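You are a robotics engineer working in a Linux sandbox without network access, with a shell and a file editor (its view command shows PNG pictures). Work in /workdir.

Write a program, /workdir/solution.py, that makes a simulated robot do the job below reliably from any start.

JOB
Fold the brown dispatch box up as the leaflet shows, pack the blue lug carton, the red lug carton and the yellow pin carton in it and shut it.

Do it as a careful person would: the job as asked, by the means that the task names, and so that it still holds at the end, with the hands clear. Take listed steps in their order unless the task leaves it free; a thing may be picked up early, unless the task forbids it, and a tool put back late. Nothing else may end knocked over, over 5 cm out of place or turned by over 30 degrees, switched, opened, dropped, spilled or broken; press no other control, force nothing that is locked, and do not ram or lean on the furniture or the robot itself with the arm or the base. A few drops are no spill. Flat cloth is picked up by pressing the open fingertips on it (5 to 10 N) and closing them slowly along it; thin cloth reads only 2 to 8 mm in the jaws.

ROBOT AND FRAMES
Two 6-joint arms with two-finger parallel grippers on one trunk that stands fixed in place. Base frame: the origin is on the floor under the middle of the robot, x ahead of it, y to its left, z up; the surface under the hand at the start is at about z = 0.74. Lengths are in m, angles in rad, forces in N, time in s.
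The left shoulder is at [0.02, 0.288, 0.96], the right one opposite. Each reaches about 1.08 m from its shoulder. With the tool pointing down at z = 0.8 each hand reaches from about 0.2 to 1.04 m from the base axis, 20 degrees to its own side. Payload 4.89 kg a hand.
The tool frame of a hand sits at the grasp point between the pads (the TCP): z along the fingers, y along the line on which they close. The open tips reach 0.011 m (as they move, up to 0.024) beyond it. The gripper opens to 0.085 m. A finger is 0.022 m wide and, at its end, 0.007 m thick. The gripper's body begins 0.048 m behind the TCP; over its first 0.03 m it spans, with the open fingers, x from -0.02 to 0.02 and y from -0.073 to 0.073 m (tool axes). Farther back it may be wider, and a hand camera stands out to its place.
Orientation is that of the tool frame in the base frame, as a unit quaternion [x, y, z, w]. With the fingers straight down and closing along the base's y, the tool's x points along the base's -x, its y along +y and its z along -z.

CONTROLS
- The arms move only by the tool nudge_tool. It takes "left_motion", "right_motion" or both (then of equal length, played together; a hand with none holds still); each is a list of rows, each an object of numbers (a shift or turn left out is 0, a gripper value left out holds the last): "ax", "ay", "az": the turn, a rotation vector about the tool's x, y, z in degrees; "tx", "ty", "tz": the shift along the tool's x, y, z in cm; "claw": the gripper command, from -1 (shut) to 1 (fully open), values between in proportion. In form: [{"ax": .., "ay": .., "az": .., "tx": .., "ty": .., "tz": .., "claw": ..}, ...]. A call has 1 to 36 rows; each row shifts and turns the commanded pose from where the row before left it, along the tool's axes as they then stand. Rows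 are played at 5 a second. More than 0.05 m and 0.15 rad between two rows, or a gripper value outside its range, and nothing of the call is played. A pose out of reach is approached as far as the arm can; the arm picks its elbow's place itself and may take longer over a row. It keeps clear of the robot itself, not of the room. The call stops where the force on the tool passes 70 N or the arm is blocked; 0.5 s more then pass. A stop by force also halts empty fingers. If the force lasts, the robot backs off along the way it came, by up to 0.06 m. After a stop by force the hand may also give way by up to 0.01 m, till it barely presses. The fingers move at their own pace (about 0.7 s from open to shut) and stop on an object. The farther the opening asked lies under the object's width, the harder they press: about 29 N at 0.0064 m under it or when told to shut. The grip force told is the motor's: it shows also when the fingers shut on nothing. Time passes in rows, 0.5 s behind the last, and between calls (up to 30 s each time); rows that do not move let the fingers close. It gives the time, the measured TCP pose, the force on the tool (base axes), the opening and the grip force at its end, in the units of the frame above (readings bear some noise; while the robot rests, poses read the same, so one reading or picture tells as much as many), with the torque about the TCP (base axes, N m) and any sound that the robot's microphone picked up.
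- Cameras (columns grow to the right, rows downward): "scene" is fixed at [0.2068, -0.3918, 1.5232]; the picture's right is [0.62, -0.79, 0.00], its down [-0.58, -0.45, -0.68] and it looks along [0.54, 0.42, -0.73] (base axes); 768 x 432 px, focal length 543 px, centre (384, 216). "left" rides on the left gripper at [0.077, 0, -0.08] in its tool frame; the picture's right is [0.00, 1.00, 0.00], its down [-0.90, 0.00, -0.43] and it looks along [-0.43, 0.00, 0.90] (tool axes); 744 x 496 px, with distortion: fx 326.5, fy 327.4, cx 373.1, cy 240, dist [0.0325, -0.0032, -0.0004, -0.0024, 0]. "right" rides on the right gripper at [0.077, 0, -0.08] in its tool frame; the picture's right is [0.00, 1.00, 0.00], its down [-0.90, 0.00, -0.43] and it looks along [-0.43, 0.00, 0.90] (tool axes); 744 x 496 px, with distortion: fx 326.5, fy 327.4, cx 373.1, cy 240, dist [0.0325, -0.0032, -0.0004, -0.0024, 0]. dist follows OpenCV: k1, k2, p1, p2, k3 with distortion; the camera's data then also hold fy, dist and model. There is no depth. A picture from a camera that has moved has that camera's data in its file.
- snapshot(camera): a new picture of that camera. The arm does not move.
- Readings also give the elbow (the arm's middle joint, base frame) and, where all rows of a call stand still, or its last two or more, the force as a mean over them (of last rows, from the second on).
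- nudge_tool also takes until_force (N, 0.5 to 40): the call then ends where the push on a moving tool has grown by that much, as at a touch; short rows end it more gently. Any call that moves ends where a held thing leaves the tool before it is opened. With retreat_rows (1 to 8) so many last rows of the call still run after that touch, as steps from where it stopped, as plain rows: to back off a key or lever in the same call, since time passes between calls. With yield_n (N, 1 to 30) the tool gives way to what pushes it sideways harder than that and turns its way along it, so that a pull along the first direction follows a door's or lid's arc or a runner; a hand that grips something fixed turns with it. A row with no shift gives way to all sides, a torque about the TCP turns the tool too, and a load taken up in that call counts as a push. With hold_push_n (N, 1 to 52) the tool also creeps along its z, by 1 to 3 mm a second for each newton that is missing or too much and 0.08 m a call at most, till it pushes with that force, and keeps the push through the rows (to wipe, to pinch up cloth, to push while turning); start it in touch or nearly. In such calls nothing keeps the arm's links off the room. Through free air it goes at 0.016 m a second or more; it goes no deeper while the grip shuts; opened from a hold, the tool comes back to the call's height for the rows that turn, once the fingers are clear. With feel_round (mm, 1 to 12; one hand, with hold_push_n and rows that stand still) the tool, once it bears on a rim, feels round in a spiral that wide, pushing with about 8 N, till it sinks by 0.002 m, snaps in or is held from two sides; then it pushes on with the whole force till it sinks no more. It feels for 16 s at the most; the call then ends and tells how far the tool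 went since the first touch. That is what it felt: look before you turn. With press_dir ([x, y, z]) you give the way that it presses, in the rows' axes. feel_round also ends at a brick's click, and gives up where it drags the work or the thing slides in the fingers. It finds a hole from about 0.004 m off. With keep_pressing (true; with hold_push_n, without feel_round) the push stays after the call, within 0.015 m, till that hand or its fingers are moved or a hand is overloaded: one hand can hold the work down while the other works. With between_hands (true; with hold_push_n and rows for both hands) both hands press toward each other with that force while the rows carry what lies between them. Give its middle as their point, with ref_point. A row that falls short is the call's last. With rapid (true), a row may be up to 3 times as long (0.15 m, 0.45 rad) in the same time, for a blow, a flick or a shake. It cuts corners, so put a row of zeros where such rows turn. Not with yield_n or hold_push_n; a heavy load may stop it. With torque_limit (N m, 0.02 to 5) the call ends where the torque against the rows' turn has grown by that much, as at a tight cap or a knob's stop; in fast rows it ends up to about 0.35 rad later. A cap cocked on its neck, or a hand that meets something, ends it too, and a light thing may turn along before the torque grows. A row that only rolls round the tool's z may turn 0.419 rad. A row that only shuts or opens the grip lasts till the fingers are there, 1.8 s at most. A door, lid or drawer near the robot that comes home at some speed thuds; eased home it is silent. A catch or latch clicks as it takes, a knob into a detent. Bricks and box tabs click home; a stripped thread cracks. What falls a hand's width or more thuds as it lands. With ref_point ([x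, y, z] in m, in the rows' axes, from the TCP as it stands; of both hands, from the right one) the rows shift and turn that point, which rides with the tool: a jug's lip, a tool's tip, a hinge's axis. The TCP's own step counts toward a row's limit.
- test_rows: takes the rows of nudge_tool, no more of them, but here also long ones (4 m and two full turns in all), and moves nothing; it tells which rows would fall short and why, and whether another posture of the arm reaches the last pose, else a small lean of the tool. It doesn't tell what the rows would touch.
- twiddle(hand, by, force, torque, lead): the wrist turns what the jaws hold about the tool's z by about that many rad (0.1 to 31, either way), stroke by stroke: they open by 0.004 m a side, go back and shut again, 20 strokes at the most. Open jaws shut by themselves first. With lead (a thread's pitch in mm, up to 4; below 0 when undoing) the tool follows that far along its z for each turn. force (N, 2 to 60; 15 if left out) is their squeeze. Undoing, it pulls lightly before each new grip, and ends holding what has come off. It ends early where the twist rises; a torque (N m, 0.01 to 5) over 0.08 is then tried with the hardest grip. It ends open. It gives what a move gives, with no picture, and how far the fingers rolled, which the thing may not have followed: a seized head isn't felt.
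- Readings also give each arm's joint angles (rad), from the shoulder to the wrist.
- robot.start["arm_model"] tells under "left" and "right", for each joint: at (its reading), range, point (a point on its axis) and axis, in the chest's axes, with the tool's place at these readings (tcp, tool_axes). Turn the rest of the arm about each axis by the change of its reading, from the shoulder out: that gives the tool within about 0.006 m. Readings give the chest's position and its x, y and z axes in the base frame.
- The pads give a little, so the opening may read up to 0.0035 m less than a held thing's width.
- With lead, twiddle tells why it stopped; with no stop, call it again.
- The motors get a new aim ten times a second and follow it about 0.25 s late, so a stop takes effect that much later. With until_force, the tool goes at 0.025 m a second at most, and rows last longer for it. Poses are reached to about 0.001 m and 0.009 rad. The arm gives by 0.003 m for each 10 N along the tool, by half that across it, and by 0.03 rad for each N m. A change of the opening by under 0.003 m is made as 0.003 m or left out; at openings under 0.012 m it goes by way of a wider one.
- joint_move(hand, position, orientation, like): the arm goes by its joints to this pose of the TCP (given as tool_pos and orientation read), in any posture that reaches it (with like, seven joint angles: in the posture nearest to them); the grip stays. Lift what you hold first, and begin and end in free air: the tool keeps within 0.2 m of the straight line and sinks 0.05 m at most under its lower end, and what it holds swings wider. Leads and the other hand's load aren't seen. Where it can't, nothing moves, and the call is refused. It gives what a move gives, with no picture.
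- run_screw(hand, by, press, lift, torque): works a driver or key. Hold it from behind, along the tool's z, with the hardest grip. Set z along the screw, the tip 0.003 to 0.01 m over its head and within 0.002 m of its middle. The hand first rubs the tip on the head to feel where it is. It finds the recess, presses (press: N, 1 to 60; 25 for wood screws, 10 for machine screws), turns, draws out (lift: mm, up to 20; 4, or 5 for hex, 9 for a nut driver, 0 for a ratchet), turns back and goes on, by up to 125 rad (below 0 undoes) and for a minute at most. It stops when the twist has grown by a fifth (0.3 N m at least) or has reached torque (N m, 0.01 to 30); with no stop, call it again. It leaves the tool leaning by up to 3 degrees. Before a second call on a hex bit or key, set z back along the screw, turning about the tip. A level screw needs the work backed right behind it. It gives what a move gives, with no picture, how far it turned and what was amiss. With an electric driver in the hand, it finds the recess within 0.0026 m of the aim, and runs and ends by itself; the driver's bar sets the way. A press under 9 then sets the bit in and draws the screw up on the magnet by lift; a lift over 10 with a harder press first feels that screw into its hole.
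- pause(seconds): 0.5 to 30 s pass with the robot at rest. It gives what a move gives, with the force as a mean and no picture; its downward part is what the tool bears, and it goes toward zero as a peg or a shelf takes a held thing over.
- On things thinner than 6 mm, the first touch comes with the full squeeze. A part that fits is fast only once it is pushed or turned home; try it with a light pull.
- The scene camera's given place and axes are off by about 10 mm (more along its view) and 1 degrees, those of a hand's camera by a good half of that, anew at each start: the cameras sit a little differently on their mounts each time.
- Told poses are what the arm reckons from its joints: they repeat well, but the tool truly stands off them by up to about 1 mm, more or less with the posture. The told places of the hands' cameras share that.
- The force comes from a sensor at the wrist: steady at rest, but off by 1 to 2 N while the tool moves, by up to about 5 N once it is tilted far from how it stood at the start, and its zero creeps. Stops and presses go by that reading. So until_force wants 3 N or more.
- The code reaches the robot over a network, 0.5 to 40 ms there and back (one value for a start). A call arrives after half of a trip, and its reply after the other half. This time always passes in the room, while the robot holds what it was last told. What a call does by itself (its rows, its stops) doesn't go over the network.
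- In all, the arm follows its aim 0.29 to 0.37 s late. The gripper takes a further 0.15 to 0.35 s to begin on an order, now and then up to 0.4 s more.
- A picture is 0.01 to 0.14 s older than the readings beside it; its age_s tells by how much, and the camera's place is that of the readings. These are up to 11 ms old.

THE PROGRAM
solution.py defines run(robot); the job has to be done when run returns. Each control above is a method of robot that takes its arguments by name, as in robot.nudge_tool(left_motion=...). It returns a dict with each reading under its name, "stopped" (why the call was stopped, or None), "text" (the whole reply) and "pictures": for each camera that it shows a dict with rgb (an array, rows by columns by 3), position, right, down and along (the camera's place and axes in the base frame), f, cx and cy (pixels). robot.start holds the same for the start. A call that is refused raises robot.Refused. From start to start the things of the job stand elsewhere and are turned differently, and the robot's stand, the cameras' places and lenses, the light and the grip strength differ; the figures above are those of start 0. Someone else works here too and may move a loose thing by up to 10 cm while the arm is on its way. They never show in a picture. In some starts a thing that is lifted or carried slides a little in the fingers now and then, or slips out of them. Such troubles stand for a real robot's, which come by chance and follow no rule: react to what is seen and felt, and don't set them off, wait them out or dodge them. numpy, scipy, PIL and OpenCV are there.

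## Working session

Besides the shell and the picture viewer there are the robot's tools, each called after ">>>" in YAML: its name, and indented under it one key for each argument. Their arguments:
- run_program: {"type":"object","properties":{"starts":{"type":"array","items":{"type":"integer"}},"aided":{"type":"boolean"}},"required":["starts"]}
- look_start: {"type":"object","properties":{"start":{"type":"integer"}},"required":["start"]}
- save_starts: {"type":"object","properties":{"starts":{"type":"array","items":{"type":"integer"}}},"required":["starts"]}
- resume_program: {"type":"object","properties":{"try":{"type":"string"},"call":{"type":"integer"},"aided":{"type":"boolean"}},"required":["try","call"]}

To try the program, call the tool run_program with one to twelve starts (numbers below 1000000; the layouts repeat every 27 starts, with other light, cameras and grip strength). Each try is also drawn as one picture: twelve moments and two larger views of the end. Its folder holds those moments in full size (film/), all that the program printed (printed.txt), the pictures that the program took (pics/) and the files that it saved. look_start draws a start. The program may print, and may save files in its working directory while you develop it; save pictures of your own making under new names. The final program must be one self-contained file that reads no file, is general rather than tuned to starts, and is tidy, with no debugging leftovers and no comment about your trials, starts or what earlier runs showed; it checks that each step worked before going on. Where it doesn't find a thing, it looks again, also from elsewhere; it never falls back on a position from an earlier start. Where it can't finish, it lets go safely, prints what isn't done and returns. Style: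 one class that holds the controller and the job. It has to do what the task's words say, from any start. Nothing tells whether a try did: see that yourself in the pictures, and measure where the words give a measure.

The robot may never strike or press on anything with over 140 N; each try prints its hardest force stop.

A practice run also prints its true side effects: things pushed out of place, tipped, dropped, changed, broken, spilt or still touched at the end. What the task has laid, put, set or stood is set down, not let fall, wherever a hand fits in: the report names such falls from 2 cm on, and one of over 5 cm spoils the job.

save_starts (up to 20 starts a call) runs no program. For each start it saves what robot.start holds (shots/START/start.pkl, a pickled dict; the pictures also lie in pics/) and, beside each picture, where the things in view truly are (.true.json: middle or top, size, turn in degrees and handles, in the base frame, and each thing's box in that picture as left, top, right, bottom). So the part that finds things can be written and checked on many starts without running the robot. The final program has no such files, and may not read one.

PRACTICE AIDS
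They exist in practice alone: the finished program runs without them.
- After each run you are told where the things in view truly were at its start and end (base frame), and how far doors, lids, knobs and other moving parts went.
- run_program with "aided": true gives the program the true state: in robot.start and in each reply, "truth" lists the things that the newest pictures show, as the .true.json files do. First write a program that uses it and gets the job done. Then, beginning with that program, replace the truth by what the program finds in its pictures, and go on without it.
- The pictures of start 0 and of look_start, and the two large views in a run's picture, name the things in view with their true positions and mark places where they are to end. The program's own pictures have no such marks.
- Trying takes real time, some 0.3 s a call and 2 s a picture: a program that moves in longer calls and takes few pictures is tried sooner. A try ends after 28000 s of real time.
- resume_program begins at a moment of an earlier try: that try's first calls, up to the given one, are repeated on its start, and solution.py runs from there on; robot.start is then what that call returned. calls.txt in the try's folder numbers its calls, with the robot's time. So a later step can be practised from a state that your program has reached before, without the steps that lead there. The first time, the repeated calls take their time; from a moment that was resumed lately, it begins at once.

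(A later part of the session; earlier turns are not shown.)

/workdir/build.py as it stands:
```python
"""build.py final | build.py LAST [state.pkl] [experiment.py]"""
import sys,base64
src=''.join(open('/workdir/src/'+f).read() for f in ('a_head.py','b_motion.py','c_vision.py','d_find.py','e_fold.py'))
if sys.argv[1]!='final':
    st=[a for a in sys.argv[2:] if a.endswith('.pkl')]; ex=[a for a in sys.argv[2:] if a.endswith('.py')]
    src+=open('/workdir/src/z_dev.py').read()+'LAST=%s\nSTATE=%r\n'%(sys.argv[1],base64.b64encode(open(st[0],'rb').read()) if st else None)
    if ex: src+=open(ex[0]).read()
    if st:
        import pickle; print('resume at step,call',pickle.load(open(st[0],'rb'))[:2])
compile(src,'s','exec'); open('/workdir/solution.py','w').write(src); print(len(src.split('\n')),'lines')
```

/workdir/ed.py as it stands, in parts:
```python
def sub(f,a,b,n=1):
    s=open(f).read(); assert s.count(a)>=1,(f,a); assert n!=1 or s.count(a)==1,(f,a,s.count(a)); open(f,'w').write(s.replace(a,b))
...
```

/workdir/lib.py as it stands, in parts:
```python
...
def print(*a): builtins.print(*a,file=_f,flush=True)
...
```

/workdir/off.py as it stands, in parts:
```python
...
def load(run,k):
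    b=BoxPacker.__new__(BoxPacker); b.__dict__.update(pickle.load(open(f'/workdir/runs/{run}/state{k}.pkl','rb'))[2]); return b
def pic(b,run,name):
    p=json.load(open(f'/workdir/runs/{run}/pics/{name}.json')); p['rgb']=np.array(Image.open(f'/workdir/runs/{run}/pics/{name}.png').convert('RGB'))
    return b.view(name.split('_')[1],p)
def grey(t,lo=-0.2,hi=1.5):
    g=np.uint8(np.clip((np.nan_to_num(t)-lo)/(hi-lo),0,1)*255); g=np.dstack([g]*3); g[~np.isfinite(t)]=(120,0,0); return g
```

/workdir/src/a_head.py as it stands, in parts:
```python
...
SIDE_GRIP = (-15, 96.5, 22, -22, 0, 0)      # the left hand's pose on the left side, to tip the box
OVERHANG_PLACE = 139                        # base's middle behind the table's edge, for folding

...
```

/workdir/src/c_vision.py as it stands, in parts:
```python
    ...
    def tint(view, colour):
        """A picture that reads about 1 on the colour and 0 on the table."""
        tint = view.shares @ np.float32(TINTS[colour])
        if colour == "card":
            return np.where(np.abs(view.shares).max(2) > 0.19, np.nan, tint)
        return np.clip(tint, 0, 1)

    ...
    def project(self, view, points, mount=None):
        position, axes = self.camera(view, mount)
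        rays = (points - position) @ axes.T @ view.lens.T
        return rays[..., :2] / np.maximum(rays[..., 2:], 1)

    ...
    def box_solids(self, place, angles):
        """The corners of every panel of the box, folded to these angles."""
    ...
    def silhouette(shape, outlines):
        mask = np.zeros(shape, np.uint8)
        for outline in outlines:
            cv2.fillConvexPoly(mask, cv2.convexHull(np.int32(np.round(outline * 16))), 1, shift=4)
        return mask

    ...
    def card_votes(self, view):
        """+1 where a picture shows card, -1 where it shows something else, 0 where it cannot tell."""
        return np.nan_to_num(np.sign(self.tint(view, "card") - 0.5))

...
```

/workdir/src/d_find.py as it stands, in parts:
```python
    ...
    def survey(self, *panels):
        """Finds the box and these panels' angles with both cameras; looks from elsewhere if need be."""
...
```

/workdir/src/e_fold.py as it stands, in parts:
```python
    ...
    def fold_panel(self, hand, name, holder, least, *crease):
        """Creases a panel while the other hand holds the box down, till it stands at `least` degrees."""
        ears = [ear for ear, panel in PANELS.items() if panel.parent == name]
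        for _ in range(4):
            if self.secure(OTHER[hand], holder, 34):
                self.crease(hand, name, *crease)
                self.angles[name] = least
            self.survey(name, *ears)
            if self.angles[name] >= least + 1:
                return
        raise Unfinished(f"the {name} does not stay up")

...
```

```bash
cd /workdir && cat lg; awk '/^STEP 8/,/^STEP 9/' runs/044_start5/log.txt | sed 's/  */ /g' | cut -c1-150 | grep -v "look_aside\|perch" | head -110
```

```text
#!/bin/bash
# lg RUNPREFIX [grep regex]
for d in /workdir/runs/$1*; do echo "== $(basename $d)"; grep -E "${2:-.}" $d/log.txt | cut -c1-${W:-210}; done
STEP 8 packing the cartons call 333 t 760.2
 box 335 2 True [0.93] [599.5 -26.8 0. ] err [-0.5 1.2 0. ] {'BW': 38} | IW=91 LBE=90 LFE=90 LS=91 LW=92 RBE=90 RFE=90 RS=92 RW=93 WT=88
 m 336 r pick ok p [ -68.3 -262.5 102.2] e [-0.1 0.3 0.2 -0. -0.3 0.1] F [-0.8 -0.9 1.6] oF -0.4 w 70.3 0 BW=38 FW=89 IW=91 LBE=90 LFE=90 LS=91 LW=92 
 carton 337 blue True [ 532.9 -278.4 12. 0. 0. 76.7] uv [ -66.6 -251.6] err [-0.1 0.6 -0. -0.3] (0.752, 0) [(1.0, 'L')]
 m 338 r grip ok p [ -68.8 -263.5 61.6] e [ 0.5 -0.3 -0.4 0. 0.2 0.2] F [-0.8 -0.8 1.4] oF -0.4 w 58.3 0 BW=38 FW=89 IW=91 LBE=90 LFE=90 LS=91 LW=92 R
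 m 339 r grip ok p [ -69.6 -263.5 12.2] e [-0.3 -0.3 0.2 0. 0.2 -0.4] F [-1. -1.1 1.6] oF -0.7 w 58.3 0 BW=38 FW=89 IW=91 LBE=90 LFE=90 LS=91 LW=92 RF
 m 340 r grip ok p [ -69.6 -263.6 12.3] e [-0.3 -0.4 0.3 0. 0.2 -0.4] F [-0.6 -1. 1.8] oF -0.4 w 41.5 11 BW=38 FW=89 IW=91 LBE=90 LFE=90 LS=91 LW=92 R
 inhand 341 blue [-16. 4.2 2. ] 1.0 grip 41.5 11 ('true', array([-0.1, -0.3]), 0.3, 0)
 m 342 r lift ok p [ -69.6 -263.7 44.2] e [-0.2 -0.5 0.2 0. 0.3 -0.4] F [-0.7 -1.1 0.1] oF -0.2 w 41.5 11 BW=38 FW=89 IW=91 LBE=90 LFE=90 LS=91 LW=92 
 inhand 343 blue [-15.9 4.1 2.1] 1.0 grip 41.5 11 ('true', array([-0.1, -0.2]), 0.2, 0)
 >> 344 ['stopped in row 6 (right hand): the held thing left the tool; the commanded pose is now the measured one']
 m 344 r carry STOP p [ 36. -177.9 44.2] e [0. 0. 0. 0. 0. 0.] F [-0.7 -1.2 1. ] oF -0.6 w 38.4 0 BW=38 FW=89 IW=91 LBE=90 LFE=90 LS=91 LW=92 RBE=90 R
 m 345 r set_down ok p [ 36.1 -177.8 44.3] e [0.1 0.1 0.1 0. 0. 0. ] F [-0.8 -1.3 1.4] oF -0.3 w 49.7 0 BW=38 IW=91 LBE=90 LFE=90 LS=91 LW=92 RBE=90 R
 m 346 r set_down ok p [ 35.4 -178. 110.4] e [-0.6 -0.1 0.4 0. 0. 0. ] F [-0.5 -0.9 0.9] oF -0.5 w 49.7 0 BW=38 IW=91 LBE=90 LFE=90 LS=91 LW=92 RBE=90
 m 347 r pack ok p [ 35.6 -177.7 125.9] e [-0.4 0.2 0.9 0. 0. 0. ] F [-0.4 -1. 1. ] oF -0.4 w 49.7 0 BW=38 LBE=90 LFE=90 LS=91 LW=92 RBE=90 RFE=90 RS=
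 m 348 r pack ok p [ -1.1 -40. 125.8] e [-1.1 -0. 0.8 0.3 -0.2 0.1] F [-0.9 -1.3 1.4] oF -0.4 w 85.2 0 BW=38 FW=89 IW=91 LBE=90 LFE=90 LS=91 LW=92 RBE
 box 349 1 True [1.0] [600.1 -27.1 0. ] err [0.1 0.9 0. ] {} | BW=38 FW=89 IW=91 LBE=90 LFE=90 LW=92 RBE=90 RFE=90 RS=92 RW=93 WT=88
 carton 349 yellow True [599.6 189.7 12. 0. 0. 156.7] uv [ -0.5 216.9] err [ 1.6 -1.3 -0. 0.7] (0.752, 0) [(1.0, 'L')]
 box 352 2 True [0.94] [599.9 -26.9 0. ] err [-0.1 1.1 0. ] {'BW': 38} | IW=91 LBE=90 LFE=90 LS=91 LW=92 RBE=90 RFE=90 RS=92 RW=93 WT=88
 m 355 r pick ok p [ 35.6 -189.2 102. ] e [ 0.1 0.7 -0. -0. -0.2 -0.2] F [-0.8 -0.9 1.3] oF -0.9 w 70.8 0 BW=38 FLAP=47 FW=89 IW=91 LBE=90 RBE=90 RFE=
 carton 356 blue True [ 584.9 -234.4 12. -0. 0. 83.2] uv [ -15. -207.5] err [-0.1 0.6 -0. 0.2] (0.752, 0) [(1.0, 'L')]
 m 357 r pick ok p [ 35.5 -189.2 109.8] e [-0.1 0. -0.2 0. 0. 0. ] F [-0.8 -1. 1. ] oF -0.9 w 70.8 0 BW=38 FLAP=47 FW=89 IW=91 LBE=90 RBE=90 RFE=90 RS
 m 358 r pick ok p [ -16.5 -220. 102.5] e [-0. -0.5 0.5 -0.2 0.1 0.3] F [-0.5 -0.6 1.2] oF -0.6 w 70.8 0 BW=38 FLAP=47 FW=89 IW=91 LBE=90 LFE=90 LW=92
 carton 359 blue True [ 585. -234.8 12. 0. 0. 83.4] uv [ -15. -208.] err [ 0. 0.2 -0. 0.4] (0.752, 0) [(1.0, 'L')]
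 m 360 r grip ok p [ -16.6 -220. 61.2] e [-0.2 -0.1 -0.8 0.2 0.1 -0.3] F [-0.7 -0.7 1.3] oF -0.7 w 57.6 0 BW=38 FW=89 IW=91 LFE=90 LW=92 RBE=90 RFE=90
 m 361 r grip ok p [ -16.5 -220. 11.9] e [-0.2 -0.1 -0.1 -0.1 0.1 0.3] F [-1. -1. 1.6] oF -0.8 w 57.6 0 BW=38 FW=89 IW=91 LFE=90 LW=92 RBE=90 RFE=90 R
 m 362 r grip ok p [ -16.4 -220. 11.9] e [-0.1 -0.1 -0.1 -0.1 0.1 0.3] F [-1. -0.9 2.5] oF -0.4 w 41.5 10 BW=38 FW=89 IW=91 LFE=90 LW=92 RBE=90 RFE=90
 inhand 363 blue [-16. 3.8 1.9] 1.0 grip 41.5 10 ('true', array([-0.1, -0.2]), -0.1, 0)
 m 364 r lift ok p [ -15.9 -220.3 44.3] e [ 0.4 -0.4 0.3 -0.1 0.1 0.3] F [-1. -1. 0.2] oF -0.6 w 41.5 10 BW=38 FW=89 IW=91 LFE=90 LW=92 RBE=90 RFE=90 
 inhand 365 blue [-16. 3.9 1.9] 1.0 grip 41.5 10 ('true', array([0.2, 0.4]), 0.3, 0)
 m 366 r carry ok p [ 36.1 -176. 44. ] e [ 0.1 1.1 -0.1 -0.2 0. 0.1] F [-1. -1.1 0.4] oF -1.0 w 41.5 10 BW=38 FLAP=47 FW=89 IW=91 LBE=90 LFE=90 LW=92 
 box 367 1 True [1.0] [599.5 -27. 0.4] err [-0.5 1. 0.4] {} | BW=38 FLAP=47 FW=89 IW=91 LBE=90 RBE=90 RFE=90 RS=92 RW=93 WT=88
 inhand 368 blue [-15.4 3.7 1.8] 1.0 grip 41.5 10 ('true', array([-0.2, 0. ]), -0.0, 0)
 m 369 r carry ok p [ 35.9 -10.7 66.8] e [-0.1 0.7 -0. -0.1 -0.2 0.3] F [-0.8 -1.3 0.3] oF -1.0 w 41.5 11 BW=38 FLAP=47 FW=89 IW=91 LBE=90 LS=91 RBE=9
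 inhand 370 blue [-15.9 4.1 1.8] 1.0 grip 41.5 11 ('true', array([-0.5, 0.3]), -0.2, 0)
 m 371 r carry ok p [ 36. -11.9 65.5] e [-0. -0. 0.3 -0.1 -0.2 0.3] F [-1.1 -1.2 0.7] oF -1.0 w 41.5 10 BW=38 FW=89 IW=91 LBE=90 LS=91 RBE=90 RFE=90 R
 >> 372 ['touch']
 m 372 r set_down STOP p [ 35.6 -11.9 15.1] e [0. 0. 0. 0. 0. 0.] F [-0.6 -0.7 0.9] oF -1.1 w 41.5 10 BW=38 FW=89 IW=91 LBE=90 LFE=90 LS=91 RBE=90 RFE
 m 373 r set_down ok p [ 35.6 -11.9 15.1] e [0. 0. 0. 0. 0. 0.] F [-0.7 -0.7 1. ] oF -0.7 w 49.2 0 BW=38 FW=89 IW=91 LBE=90 LFE=90 LS=91 RBE=90 RFE=90
 m 374 r set_down ok p [ 35.5 -11.5 109.9] e [-0.1 0.4 -0.1 0. 0. 0. ] F [-0.8 -0.8 1.1] oF -0.8 w 49.2 0 BW=38 FW=89 IW=91 LBE=90 LFE=90 LS=91 RBE=90
 m 375 r pack ok p [ 35.5 -11.3 124.8] e [-0.1 0.6 -0.2 0. 0. 0. ] F [-0.3 -0.9 0.7] oF -0.9 w 49.2 0 BW=38 FW=89 IW=91 LBE=90 LS=91 LW=92 RBE=90 RFE=
 m 376 r pack ok p [ 0.1 -39.2 125.6] e [ 0.1 0.8 0.6 -0. 0.3 -0.3] F [-0.7 -1. 1. ] oF -0.9 w 85.2 0 BW=38 FW=89 IW=91 LBE=90 LFE=90 LS=91 LW=92 RBE=
 box 377 1 True [0.99] [600.1 -27.3 0. ] err [0.1 0.7 0. ] {} | BW=38 FW=89 IW=91 LBE=90 LFE=90 LS=91 RBE=90 RFE=90 RS=92 RW=93 WT=88
 carton 377 blue True [635.4 -26.8 15. 0. 0. 90.2] uv [35.3 0.5] err [ 0.4 0.2 -0. 0.2] (0.755, 0) [(1.0, 'L')]
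 carton 377 yellow True [599.9 189.8 12. 0. 0. 156.3] uv [ -0.2 217.1] err [ 1.9 -1.2 -0. 0.3] (0.752, 0) [(1.0, 'L')]
 box 381 2 True [0.93] [600. -26.9 -0. ] err [ 0. 1.1 -0. ] {'BW': 38} | IW=91 LBE=90 LFE=90 LS=91 LW=92 RBE=90 RFE=90 RS=92 RW=93 WT=88
 m 382 r pick ok p [ 71.2 -274.9 101.5] e [-0.6 -0.4 -0.5 0.1 -0.1 -0.4] F [-0.5 -0.7 1.2] oF -0.3 w 70.1 0 BW=38 IW=91 LBE=90 LFE=90 LS=91 LW=92 RBE=
 carton 383 red True [ 663.6 -291.3 12. -0. 0. 126.4] uv [ 63.6 -264.4] err [-0.4 0.7 -0. 0.4] (0.752, 0) [(1.0, 'L')]
 m 384 r grip ok p [ 71.1 -273.7 61.6] e [ 0.4 0.3 -0.4 -0. 0. 0.1] F [-0.6 -1.1 1.4] oF -0.2 w 58.1 0 BW=38 IW=91 LBE=90 LFE=90 LS=91 LW=92 RBE=90 RS
 m 385 r grip ok p [ 70.4 -273.7 12.8] e [-0.3 0.4 0.8 -0.1 -0.1 0.1] F [-0.6 -0.8 1.4] oF -0.2 w 58.1 0 BW=38 IW=91 LBE=90 LFE=90 LS=91 LW=92 RBE=90 
 m 386 r grip ok p [ 70.4 -273.7 12.4] e [-0.3 0.4 0.4 -0.1 -0.1 0.2] F [-0.7 -0.6 1.5] oF -0.2 w 41.5 11 BW=38 IW=91 LBE=90 LFE=90 LS=91 LW=92 RBE=90
 inhand 387 red [-15.2 4.4 1.8] 1.0 grip 41.5 11 ('true', array([-0.5, -0.5]), 0.4, 0)
 m 388 r lift ok p [ 70.2 -273.7 44.4] e [-0.5 0.3 0.4 -0. 0. 0.1] F [-0.5 -1. 0. ] oF -0.4 w 41.5 11 BW=38 IW=91 LBE=90 LFE=90 LS=91 LW=92 RBE=90 RS=
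 inhand 389 red [-15.4 4.1 1.8] 1.0 grip 41.5 11 ('true', array([-1.4, -0.1]), 0.4, 0)
 m 390 r carry ok p [ -22.5 -177.3 43.6] e [-0.5 -0.2 -0.1 -0.1 0.1 0.2] F [-0.7 -1.1 0.4] oF -0.5 w 41.5 11 BW=38 FW=89 IW=91 LBE=90 LFE=90 LS=91 LW=
 box 391 1 True [0.91] [600.8 -28.1 0. ] err [ 0.8 -0.1 0. ] {} | FW=89 IW=91 LBE=90 LFE=90 LS=91 LW=92 RBE=90 RFE=90 RS=92 RW=93 WT=88
 inhand 392 red [-15.1 4.1 1.8] 1.0 grip 41.5 11 ('true', array([-0.8, 0.5]), 0.6, 0)
 m 393 r carry ok p [-22.8 -53.9 66.5] e [-0.8 0.5 -0.2 -0.1 0. 0.2] F [-0.5 -1.5 0.4] oF -0.3 w 41.5 11 BW=38 FW=89 IW=91 LBE=90 LFE=90 LS=91 LW=92 R
 inhand 394 red [-15. 4.4 1.9] 1.0 grip 41.5 11 ('true', array([-1. , -0.1]), 0.5, 0)
 m 395 r carry ok p [-22.7 -53.9 65.2] e [-0.7 0.3 0.2 -0.1 -0. 0.2] F [-0.8 -1.2 0.5] oF -0.6 w 41.5 11 BW=38 FW=89 IW=91 LBE=90 LFE=90 LS=91 RBE=90 
 >> 396 ['touch']
 m 396 r set_down STOP p [-22.3 -53.9 15.2] e [0. 0. 0. 0. 0. 0.] F [-0.9 -0.7 1.7] oF -0.9 w 41.5 11 BW=38 FW=89 IW=91 LBE=90 LFE=90 LS=91 LW=92 RBE=
 m 397 r set_down ok p [-22.4 -53.9 15.2] e [-0.1 0. 0. 0. 0. 0. ] F [-0.8 -1. 1.6] oF -0.6 w 49.2 0 BW=38 FW=89 IW=91 LBE=90 LFE=90 LS=91 LW=92 RBE=9
 m 398 r set_down ok p [-22.6 -54.2 110.1] e [-0.3 -0.3 0.1 0. 0. 0. ] F [-0.7 -0.8 0.9] oF -0.7 w 49.2 0 BW=38 FW=89 IW=91 LBE=90 LFE=90 LS=91 LW=92 
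 m 399 r pack ok p [-22.7 -53.9 125.3] e [-0.4 -0. 0.3 -0.1 0.1 0. ] F [-0.7 -1. 1. ] oF -0.8 w 49.2 0 BW=38 FW=89 IW=91 LFE=90 LS=91 LW=92 RBE=90 RFE
 m 400 r pack ok p [ -0.5 -39.8 125.4] e [-0.5 0.2 0.4 -0.1 0.1 0.2] F [-0.9 -0.9 0.9] oF -0.8 w 85.2 0 BW=38 FW=89 IW=91 LBE=90 LFE=90 LS=91 LW=92 RB
 box 401 1 True [0.99] [599.8 -26.9 -0. ] err [-0.2 1.1 -0. ] {} | BW=38 FW=89 IW=91 LBE=90 LFE=90 LW=92 RBE=90 RFE=90 RS=92 RW=93 WT=88
 carton 401 blue True [635.3 -26.3 15. 0. 0. 90.2] uv [35.4 0.5] err [ 0.3 0.7 -0. 0.2] (0.755, 0) [(1.0, 'L')]
 carton 401 red True [578.6 -70.6 15. -0. 0. 90. ] uv [-21.2 -43.7] err [ 0.6 0.4 -0. 0. ] (0.755, 0) [(1.0, 'L')]
 carton 401 yellow True [599.6 190.4 12. 0. 0. 156.7] uv [ -0.3 217.3] err [ 1.6 -0.6 -0. 0.7] (0.752, 0) [(1.0, 'L')]
 box 404 2 True [0.93] [599.6 -26.9 0. ] err [-0.4 1.1 0. ] {'BW': 38} | IW=91 LBE=90 LFE=90 LS=91 LW=92 RBE=90 RFE=90 RS=92 RW=93 WT=88
 m 405 l pick ok p [-10.4 222.3 102.5] e [ 0.7 0.3 0.5 -0.2 -0.1 0.1] F [ 0.1 -0.6 -0.9] oF 1.4 w 70.1 0 IW=91 LBE=90 LFE=90 LS=91 LW=92 RBE=90 RFE=90
 carton 406 yellow True [599.2 191.2 12. 0. -0. 156. ] uv [ -0.4 218.1] err [ 1.2 0.2 -0. 0. ] (0.752, 0) [(1.0, 'L')]
 m 407 l grip ok p [-12.2 223. 61.7] e [-0.9 0. -0.3 0.3 -0.1 -0.2] F [ 0.2 -0.2 -0.5] oF 1.6 w 58.1 0 IW=91 LBE=90 LFE=90 LS=91 LW=92 RBE=90 RFE=90 R
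 m 408 l grip ok p [-11.4 222.7 12.1] e [-0.1 -0.3 0.1 -0.1 -0.1 -0.2] F [-0.4 0. -0.4] oF 1.6 w 58.1 0 IW=91 LBE=90 LFE=90 LS=91 LW=92 RBE=90 RFE=90 
 m 409 l grip ok p [-11.6 222.6 12.2] e [-0.2 -0.4 0.2 -0.2 0. 0.3] F [ 0.3 0.1 -0.7] oF 1.6 w 41.5 11 IW=91 LBE=90 LFE=90 LS=91 LW=92 RBE=90 RFE=90 R
 inhand 410 yellow [-15.1 4.2 1.7] 1.0 grip 41.5 11 ('true', array([-1.4, 0.6]), 0.2, 0)
 m 411 l lift ok p [-10.9 222.7 44.3] e [ 0.4 -0.3 0.3 -0.1 0. 0.4] F [ 0.5 -0.3 -2.6] oF 1.9 w 41.5 11 IW=91 LBE=90 LFE=90 LS=91 LW=92 RBE=90 RFE=90 
 inhand 412 yellow [-15.1 4.5 1.7] 1.0 grip 41.5 11 ('true', array([-1. , 0.7]), 0.3, 0)
 >> 413 ['stopped in row 11 (left hand): the held thing left the tool; the commanded pose is now the measured one']
 m 413 l carry STOP p [-21. 176.4 43.8] e [0. 0. 0. 0. 0. 0.] F [ 0.2 -0.2 -0.7] oF 1.2 w 37.9 0 FW=89 IW=91 LBE=90 LFE=90 LS=91 LW=92 RBE=90 RFE=90 R
 m 414 l set_down ok p [-21. 176.4 43.8] e [0. 0. 0. 0. 0. 0.] F [ 0.6 -0.1 -0.7] oF 1.6 w 49.2 0 FW=89 IW=91 LBE=90 LFE=90 LS=91 LW=92 RBE=90 RFE=90 
 m 415 l set_down ok p [-21.5 177. 109.5] e [-0.5 0.6 -0.5 0. 0. 0. ] F [ 0.3 -0.3 -1.2] oF 1.4 w 49.2 0 FW=89 IW=91 LBE=90 LFE=90 LS=91 LW=92 RBE=90 
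 m 416 l pack ok p [-21.4 176.9 124.5] e [-0.4 0.5 -0.5 0. 0. 0. ] F [ 0.3 -0.3 -1.2] oF 1.5 w 49.2 0 FW=89 IW=91 LBE=90 LFE=90 LS=91 LW=92 RBE=90 RFE
 m 417 l pack ok p [ -0. 40. 124.6] e [-0. 0. -0.4 -0.1 -0.1 -0. ] F [ 0. 0.2 -1.2] oF 1.5 w 85.2 0 BW=38 FW=89 IW=91 LBE=90 LFE=90 LS=91 LW=92 RBE=90
 box 418 1 True [0.96] [599.8 -28. 0.4] err [-0.2 0. 0.4] {} | BW=38 FW=89 IW=91 LBE=90 LFE=90 LS=91 LW=92 RBE=90 RFE=90 RW=93 WT=88
 carton 418 blue True [635.2 -26.3 15. 0. 0. 90.2] uv [35.4 1.4] err [0.2 0.7 0. 0.2] (0.755, 0) [(1.0, 'L')]
 carton 418 red True [578.8 -70.4 15. -0. 0. 90. ] uv [-21.3 -42.3] err [ 0.8 0.6 0. -0. ] (0.755, 0) [(1.0, 'L')]
 box 421 2 True [0.92] [599.7 -26.9 -0. ] err [-0.3 1.1 -0. ] {'BW': 38} | IW=91 LBE=90 LFE=90 LS=91 LW=92 RBE=90 RFE=90 RS=92 RW=93 WT=88
 m 424 l pick ok p [-20.2 187.8 102. ] e [ 0.9 -0.6 -0. -0.2 0. -0.2] F [ 0.2 -0.4 -0.7] oF 1.1 w 70.3 0 BW=38 FLAP=47 FW=89 IW=91 LBE=90 LFE=90 LS=91
 carton 425 yellow True [581. 149.9 12. 0. -0. 94.1] uv [-18.7 176.9] err [ 1. -0.1 -0. 0.1] (0.752, 0) [(1.0, 'L')]
 m 426 l grip ok p [-19.7 188.7 62.1] e [-0.1 -0.1 0.1 -0.2 -0. -0.1] F [-0.2 -0.4 -0.3] oF 1.5 w 58.3 0 BW=38 FW=89 IW=91 LBE=90 LFE=90 LS=91 LW=92 R
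 m 427 l grip ok p [-19.8 188.4 11.5] e [-0.2 -0.4 -0.5 -0. -0. 0.4] F [ 0.5 -0.5 -0.6] oF 1.3 w 58.3 0 BW=38 FW=89 IW=91 LBE=90 LFE=90 LS=91 LW=92 RB
 m 428 l grip ok p [-20. 189.3 11.5] e [-0.4 0.5 -0.5 -0. -0. 0.4] F [ 0. -0.6 -0.5] oF 1.5 w 41.5 11 BW=38 FW=89 IW=91 LBE=90 LFE=90 LS=91 LW=92 RBE=
 inhand 429 yellow [-15.4 3.2 1.7] 1.0 grip 41.5 11 ('true', array([0.5, 0.3]), -0.5, 0)
 m 430 l lift ok p [-19.7 189. 43.5] e [-0.1 0.2 -0.5 0.2 0. 0.4] F [ 0.6 -0.3 -2.6] oF 1.6 w 41.5 11 BW=38 FW=89 IW=91 LBE=90 LFE=90 LS=91 LW=92 RBE=
 inhand 431 yellow [-15.6 3.1 1.7] 1.0 grip 41.5 11 ('true', array([ 1.1, -0.1]), -0.5, 0)
 m 432 l carry ok p [-21.4 177.3 44. ] e [ 0.6 0.1 0.2 -0. 0.3 0.1] F [ 0.3 -0.2 -2. ] oF 1.5 w 41.5 11 BW=38 FW=89 IW=91 LBE=90 LFE=90 LS=91 LW=92 RB
 box 433 1 True [0.98] [601.6 -27.4 0. ] err [1.6 0.6 0. ] {} | BW=38 FW=89 IW=91 LBE=90 LFE=90 LS=91 LW=92 RBE=90 RFE=90 WT=88
 inhand 434 yellow [-15.4 3.1 1.7] 1.0 grip 41.5 11 ('true', array([ 0.4, -0.3]), -0.0, 0)
 m 435 l carry ok p [-21.2 54.6 66.9] e [0.8 0.1 0. 0.1 0.3 0. ] F [-0.1 -0.1 -2.7] oF 1.2 w 41.5 11 BW=38 FW=89 IW=91 LBE=90 LFE=90 LS=91 LW=92 RBE=9
 inhand 436 yellow [-15.6 3.1 1.7] 1.0 grip 41.5 11 ('true', array([ 0.2, -0.4]), -1.1, 0)
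 m 437 l carry ok p [-21.2 55. 64.6] e [ 0.8 0.4 -0.2 0.1 0.3 0. ] F [ 0.3 -0.2 -2.1] oF 1.4 w 41.5 11 BW=38 FW=89 IW=91 LBE=90 LFE=90 LS=91 LW=92 RBE
 >> 438 ['touch']
 m 438 l set_down STOP p [-21.1 55.1 14.3] e [0. 0. 0. 0. 0. 0.] F [ 0.3 0. -0.2] oF 1.4 w 41.5 11 BW=38 FW=89 IW=91 LBE=90 LFE=90 LS=91 LW=92 RBE=90 
 m 439 l set_down ok p [-21.1 55.1 14.3] e [0. 0. 0. 0. 0. 0.] F [ 0.2 -0.4 -0.5] oF 1.4 w 49.2 0 BW=38 FW=89 IW=91 LBE=90 LFE=90 LS=91 LW=92 RBE=90 R
 m 440 l set_down ok p [-21.2 55.1 109.5] e [-0.2 -0.1 -0.5 -0.1 -0.1 0.1] F [ 0.2 -0.2 -1.4] oF 1.5 w 49.2 0 BW=38 FW=89 IW=91 LBE=90 LFE=90 LS=91 LW
 m 441 l pack ok p [-21.6 54.4 124.5] e [-0.5 -0.7 -0.5 0. 0. 0. ] F [ 0. -0.3 -1.5] oF 1.7 w 49.2 0 BW=38 FW=89 IW=91 LBE=90 LFE=90 LS=91 LW=92 RBE=9
 m 442 l pack ok p [ -0.1 39.6 124.8] e [-0.1 -0.4 -0.2 0. -0.2 0.1] F [-0.2 -0.4 -1. ] oF 1.7 w 85.2 0 BW=38 FW=89 IW=91 LBE=90 LFE=90 LS=91 LW=92 RB
 box 443 1 True [0.96] [600.4 -27.3 0.3] err [0.4 0.7 0.3] {} | BW=38 FW=89 IW=91 LBE=90 LFE=90 LS=91 LW=92 RBE=90 RFE=90 WT=88
```

```bash
cd /workdir && cat off.py mont.py; ls runs/044_start16/pics | grep -E "^1[2-5][0-9].*png"; grep -h "^ box" runs/044*/log.txt | grep -E "'(LS|RS)'" | sed 's/  */ /g' | cut -c1-170
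```

```text
"""offline helper: load code + state + pictures"""
import pickle,json,sys,time,glob,numpy as np,cv2
from PIL import Image
np.set_printoptions(precision=2,suppress=True,linewidth=200)
ns={}; exec(''.join(open('/workdir/src/'+f).read() for f in ('a_head.py','b_motion.py','c_vision.py','d_find.py','e_fold.py')),ns); globals().update(ns)
def load(run,k):
    b=BoxPacker.__new__(BoxPacker); b.__dict__.update(pickle.load(open(f'/workdir/runs/{run}/state{k}.pkl','rb'))[2]); return b
def pic(b,run,name):
    p=json.load(open(f'/workdir/runs/{run}/pics/{name}.json')); p['rgb']=np.array(Image.open(f'/workdir/runs/{run}/pics/{name}.png').convert('RGB'))
    return b.view(name.split('_')[1],p)
def grey(t,lo=-0.2,hi=1.5):
    g=np.uint8(np.clip((np.nan_to_num(t)-lo)/(hi-lo),0,1)*255); g=np.dstack([g]*3); g[~np.isfinite(t)]=(120,0,0); return g
import sys, cv2, numpy as np
def mont(ims, cols, scale=1.0):
    h=max(i.shape[0] for i in ims); w=max(i.shape[1] for i in ims)
    rows=(len(ims)+cols-1)//cols
    out=np.zeros((rows*h,cols*w,3),np.uint8)
    for k,i in enumerate(ims):
        r,c=divmod(k,cols); out[r*h:r*h+i.shape[0],c*w:c*w+i.shape[1]]=i
    if scale!=1: out=cv2.resize(out,None,fx=scale,fy=scale,interpolation=cv2.INTER_AREA if scale<1 else cv2.INTER_CUBIC)
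    return out
if __name__=='__main__':
    out,cols,scale=sys.argv[1],int(sys.argv[2]),float(sys.argv[3])
    ims=[]
    for f in sys.argv[4:]:
        i=cv2.imread(f); cv2.putText(i,f[-28:],(5,18),0,0.6,(0,255,255),2); ims.append(i)
    cv2.imwrite(out,mont(ims,cols,scale))
124_left.png
127_right.png
131_left.png
132_right.png
140_left.png
159_left.png
 box 111 2 True [0.96] [720.7 -28.7 -18.6] err [ 0.7 -0.7 0.4] {'LS': 94, 'LFE': -32, 'LBE': -31} | LBE=-32 LFE=-32 LS=92
 box 135 2 True [0.95] [722. -26.2 -18.4] err [ 0. -0.2 0.6] {'RS': 94, 'RFE': -35, 'RBE': -35} | LBE=-32 LFE=-32 LS=92 RBE=-34 RFE=-34 RS=93
 box 133 2 True [0.84] [ 607.6 -167. -12.7] err [-0.4 -1. 0.3] {'LS': 50, 'LFE': -5, 'LBE': -6} | LBE=-32 LFE=-32 LS=92
 box 151 2 True [0.82] [ 608.1 -167.4 -12.8] err [ 0.1 -0.4 0.2] {'LS': 60, 'LFE': -28, 'LBE': -20} | LBE=-38 LFE=-38 LS=94
 box 170 2 True [0.97] [ 608.4 -167.5 -12.8] err [ 0.4 -0.5 0.2] {'LS': 95, 'LFE': -38, 'LBE': -37} | LBE=-38 LFE=-38 LS=94
 box 195 2 True [0.98] [ 609.3 -165.9 -12.7] err [ 0.3 -0.9 0.3] {'RS': 94, 'RFE': -36, 'RBE': -35} | LBE=-38 LFE=-38 LS=94 RBE=-34 RFE=-34 RS=93
 box 110 2 True [0.97] [747.9 21. -8.2] err [-0.1 0. -0.2] {'LS': 93, 'LFE': -30, 'LBE': -31} | LBE=-32 LFE=-32 LS=92
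 box 134 2 True [0.96] [748. 21.9 -8. ] err [-1. -0.1 0. ] {'RS': 96, 'RFE': -36, 'RBE': -36} | LBE=-32 LFE=-32 LS=92 RBE=-34 RFE=-34 RS=93
 box 109 2 True [0.97] [625.6 45. -5.3] err [ 0.6 0. -0.3] {'LS': 95, 'LFE': -35, 'LBE': -35} | LBE=-35 LFE=-35 LS=93
 box 133 2 True [0.96] [625.9 46.4 -5.2] err [-0.1 -0.6 -0.2] {'RS': 95, 'RFE': -35, 'RBE': -35} | LBE=-35 LFE=-35 LS=93 RBE=-34 RFE=-34 RS=93
 box 119 2 True [0.97] [596.2 -52.9 16.5] err [ 0.2 -0.9 0.5] {'LS': 95, 'LFE': -37, 'LBE': -39} | LBE=-38 LFE=-38 LS=94
 box 144 2 True [0.96] [595.8 -51.4 16.6] err [ 0.8 -0.4 -0.4] {'RS': 95, 'RFE': -36, 'RBE': -36} | LBE=-38 LFE=-38 LS=94 RBE=-35 RFE=-35 RS=93
 box 89 2 True [0.96] [650.2 -53.1 -5.9] err [1.2 0.9 0.1] {'LS': 94, 'LFE': -33, 'LBE': -34} | LBE=-34 LFE=-34 LS=93
 box 113 2 True [0.95] [650.5 -51.6 -5.7] err [0.5 0.4 0.3] {'RS': 97, 'RFE': -38, 'RBE': -38} | LBE=-34 LFE=-34 LS=93 RBE=-37 RFE=-37 RS=94
 box 141 2 True [0.97] [727.1 25. -27. ] err [0.1 1. 0. ] {'LS': 92, 'LFE': -29, 'LBE': -29} | LBE=-30 LFE=-30 LS=92
 box 165 2 True [0.95] [728. 26.6 -26.8] err [-0. 0.6 0.2] {'RS': 96, 'RFE': -37, 'RBE': -36} | LBE=-30 LFE=-30 LS=92 RBE=-35 RFE=-35 RS=93
 box 133 2 True [0.97] [ 663.7 -130.5 22.3] err [-0.3 0.5 0.3] {'LS': 94, 'LFE': -34, 'LBE': -34} | LBE=-34 LFE=-34 LS=93
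 box 157 2 True [0.96] [ 663.9 -130.1 22.4] err [-0.1 0.9 0.4] {'RS': 95, 'RFE': -35, 'RBE': -36} | LBE=-34 LFE=-34 LS=93 RBE=-35 RFE=-35 RS=93
```

```bash
cd /workdir && python3 mont.py v/a.png 2 0.8 runs/044_start16/pics/131_left.png runs/044_start16/pics/132_right.png; cat > t9.py <<'E'
from off import *
run='044_start16'
b=load(run,2); b.angles['left side']=80
vs=[pic(b,run,'131_left'),pic(b,run,'132_right')]
print(b.box,{k:v for k,v in b.angles.items() if v})
votes=[b.card_votes(v) for v in vs]
for ear in (0,-32):
  out=[]
  for a in range(30,121,6):
    an={**b.angles,'left side':a,'left front ear':ear,'left back ear':ear}
    s=b.box_solids(b.box,an)
    out.append([int(vote[b.silhouette(vote.shape,[b.project(v,x) for x in s])>0].sum()) for v,vote in zip(vs,votes)])
  out=np.array(out); print(ear); print((out-out.max(0)).T); print(out.sum(1)-out.sum(1).max(), out.sum(1).max())
cv2.imwrite('v/b.png',np.hstack([grey(b.tint(v,'card')) for v in vs]))
E
python3 t9.py
```

```text
[ 607.86 -165.78  -12.58] {'left side': 80}
0
[[     0  -2012  -4069  -6222  -8449 -10706 -12754 -12689 -12691 -12678 -12667 -12658 -12652 -12645 -12639 -12634]
 [ -1751  -2084  -2332  -2390  -2575  -2623  -2514  -2527  -2325  -2109  -1798  -1349   -866   -284      0   -402]]
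[     0  -2345  -4650  -6861  -9273 -11578 -13517 -13465 -13265 -13036 -12714 -12256 -11767 -11178 -10888 -11285] 201939
-32
[[     0  -1520  -3277  -5218  -7253  -8509  -9017  -8507  -8290  -8358  -8699  -9065  -9338  -9583  -9839 -10105]
 [  -318   -581   -835   -957  -1198  -1375  -1450  -1580  -1563  -1498  -1351  -1077   -732   -293      0   -140]]
[     0  -1783  -3794  -5857  -8133  -9566 -10149  -9769  -9535  -9538  -9732  -9824  -9752  -9558  -9521  -9927] 200778
```

View /workdir/v/a.png

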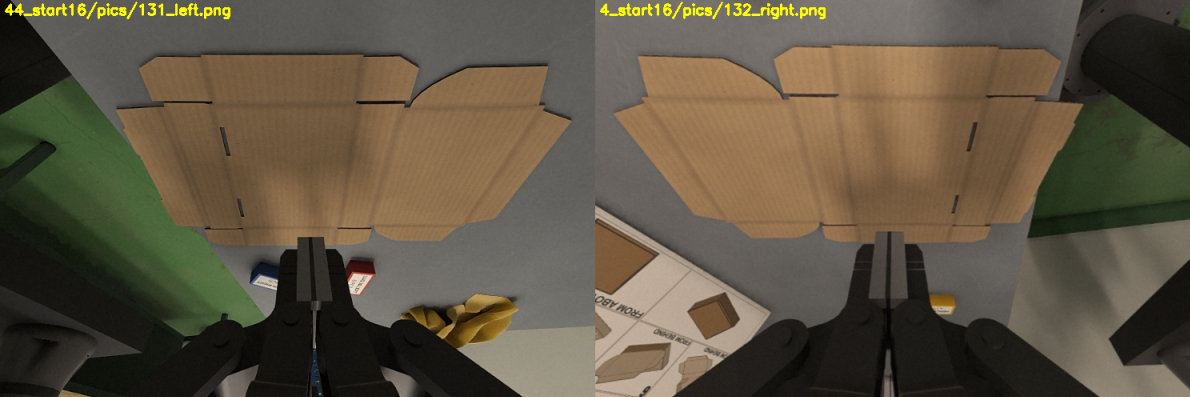

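```bash
cd /workdir && grep -n snapshot runs/044_start16/calls.txt | sed -n '20,40p'; ls runs/044_start16/pics | grep png | tr '\n' ' '; grep -E "^ box|STEP" runs/044_start16/log.txt | head -14 | cut -c1-80
```

```text
59:59 98.1 s snapshot
61:61 99.5 s snapshot
63:63 100.9 s snapshot
65:65 102.8 s snapshot
67:67 105.7 s snapshot
71:71 111.6 s snapshot
73:73 112.8 s snapshot
79:79 121.5 s snapshot
82:82 125.0 s snapshot
84:84 126.4 s snapshot
86:86 128.3 s snapshot
88:88 129.8 s snapshot
90:90 133.0 s snapshot
94:94 139.6 s snapshot
96:96 140.8 s snapshot
102:102 149.5 s snapshot
105:105 153.6 s snapshot
108:108 158.5 s snapshot
109:109 158.6 s snapshot
116:116 169.9 s snapshot
132:132 214.6 s snapshot
000_left.png 000_right.png 000_scene.png 002_left.png 005_right.png 013_left.png 017_left.png 020_left.png 023_left.png 025_left.png 033_right.png 037_right.png 041_right.png 044_right.png 046_right.png 049_left.png 051_right.png 053_left.png 055_left.png 058_left.png 063_left.png 065_left.png 074_left.png 076_right.png 078_right.png 080_right.png 083_right.png 088_right.png 090_right.png 097_left.png 101_right.png 103_right.png 105_right.png 107_left.png 110_right.png 114_right.png 117_right.png 124_left.png 127_right.png 131_left.png 132_right.png 140_left.png 159_left.png 160_right.png 167_left.png 180_left.png 181_right.png 189_left.png 202_left.png 203_right.png 212_right.png 230_left.png 231_right.png 242_left.png 243_right.png 249_left.png 272_left.png 273_right.png 278_right.png 302_left.png 303_right.png 309_right.png 348_left.png 349_right.png 367_left.png 368_right.png 379_left.png 380_right.png 387_left.png 404_left.png 405_right.png 412_right.png 429_left.png 430_right.png 439_right.png 455_left.png 456_right.png 467_left.png 468_right.png 469_left.png 470_right.png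 472_right.png 476_right.png 478_right.png 480_left.png 481_right.png 483_right.png 491_right.png 493_left.png 494_right.png 496_right.png 500_right.png 502_right.png 504_left.png 505_right.png 507_right.png 514_right.png 516_left.png 517_right.png 519_left.png 523_left.png 525_left.png 527_right.png 528_left.png 530_left.png 538_left.png 540_left.png 541_right.png 547_right.png 561_left.png 562_right.png 563_left.png 564_right.png STEP 0 finding the blank call 0 t 0.0
STEP 1 making room call 36 t 66.7
STEP 2 folding up the sides call 105 t 153.6
 box 109 2 True [0.98] [ 607.5 -165.9  -12.5]  err [-0.5 -0.9  0.5] {} | 
 box 116 1 True [0.98] [ 607.5 -166.   -12.6]  err [-0.5 -1.   0.4] {} | 
 box 133 2 True [0.84] [ 607.6 -167.   -12.7]  err [-0.4 -1.   0.3] {'LS': 50, '
 box 139 1 True [0.75, 0.75] [ 607.5 -167.   -12.7]  err [-0.5 -1.   0.3] {} | L
 box 151 2 True [0.82] [ 608.1 -167.4  -12.8]  err [ 0.1 -0.4  0.2] {'LS': 60, '
 box 158 1 True [0.76] [ 608.2 -167.2  -12.8]  err [ 0.2 -0.2  0.2] {} | LBE=-38
 box 170 2 True [0.97] [ 608.4 -167.5  -12.8]  err [ 0.4 -0.5  0.2] {'LS': 95, '
 box 178 1 True [0.97] [ 608.3 -167.7  -12.8]  err [ 0.3 -0.7  0.2] {} | LBE=-38
 box 195 2 True [0.98] [ 609.3 -165.9  -12.7]  err [ 0.3 -0.9  0.3] {'RS': 94, '
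STEP 3 bringing the blank to the table's edge call 195 t 364.2
 box 206 2 True [0.97] [586.1 -40.3  -0.1]  err [ 0.1 -0.3 -0.1] {} | LBE=-38 LF
```

```bash
cd /workdir && sed -i "s/'131_left'/'159_left'/; s/'132_right'/'160_right'/" t9.py && python3 t9.py && python3 mont.py v/a.png 2 0.8 runs/044_start16/pics/159_left.png runs/044_start16/pics/160_right.png
```

```text
[ 607.86 -165.78  -12.58] {'left side': 80}
0
[[-6302 -4312 -2465 -1068     0  -116  -697  -706  -666  -656  -657  -659  -659  -660  -659  -664]
 [    0  -109  -214  -339  -360  -393  -446  -402  -345  -224  -120   -57  -282  -467  -836 -1211]]
[-5942 -4061 -2319 -1047     0  -149  -783  -748  -651  -520  -417  -356  -581  -767 -1135 -1515] 189075
-32
[[-10985  -9303  -7470  -5624  -3858  -3408  -2884  -2208  -1559   -930   -330      0    -78   -337   -610   -926]
 [ -1376  -1407  -1405  -1449  -1341  -1245  -1146   -969   -779   -509   -244      0   -189   -443   -913  -1402]]
[-12361 -10710  -8875  -7073  -5199  -4653  -4030  -3177  -2338  -1439   -574      0   -267   -780  -1523  -2328] 192526
```

View /workdir/v/a.png

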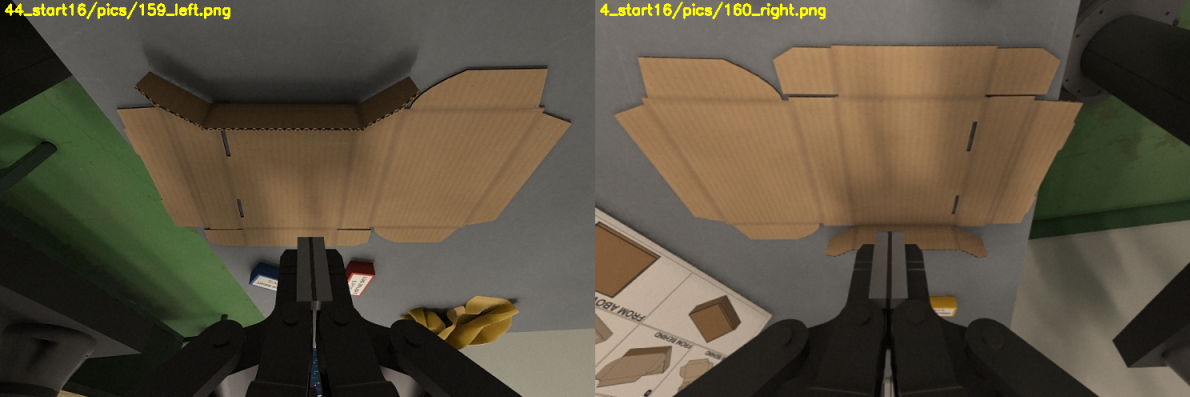

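```bash
cd /workdir && cat ed.py && python3 - <<'E'
from ed import *
sub(E,'''                self.angles[name] = least
            self.survey(name, *ears)''','''                self.angles.update({name: least, **dict.fromkeys(ears, EAR_SPLAY)})
            self.survey(name, *ears)''')
sub(H,'''OVERHANG_PLACE =''','''EAR_SPLAY = -35                             # folding a side over bends its ears outward
OVERHANG_PLACE =''')
E
python3 build.py 9
```

```text
def sub(f,a,b,n=1):
    s=open(f).read(); assert s.count(a)>=1,(f,a); assert n!=1 or s.count(a)==1,(f,a,s.count(a)); open(f,'w').write(s.replace(a,b))
def between(f,a,b,new):
    s=open(f).read(); i=s.index(a); j=s.index(b,i) if b else len(s); open(f,'w').write(s[:i]+new+s[j:])
H,M,V,D,E,Z=['/workdir/src/'+x for x in ('a_head.py','b_motion.py','c_vision.py','d_find.py','e_fold.py','z_dev.py')]
1232 lines
```

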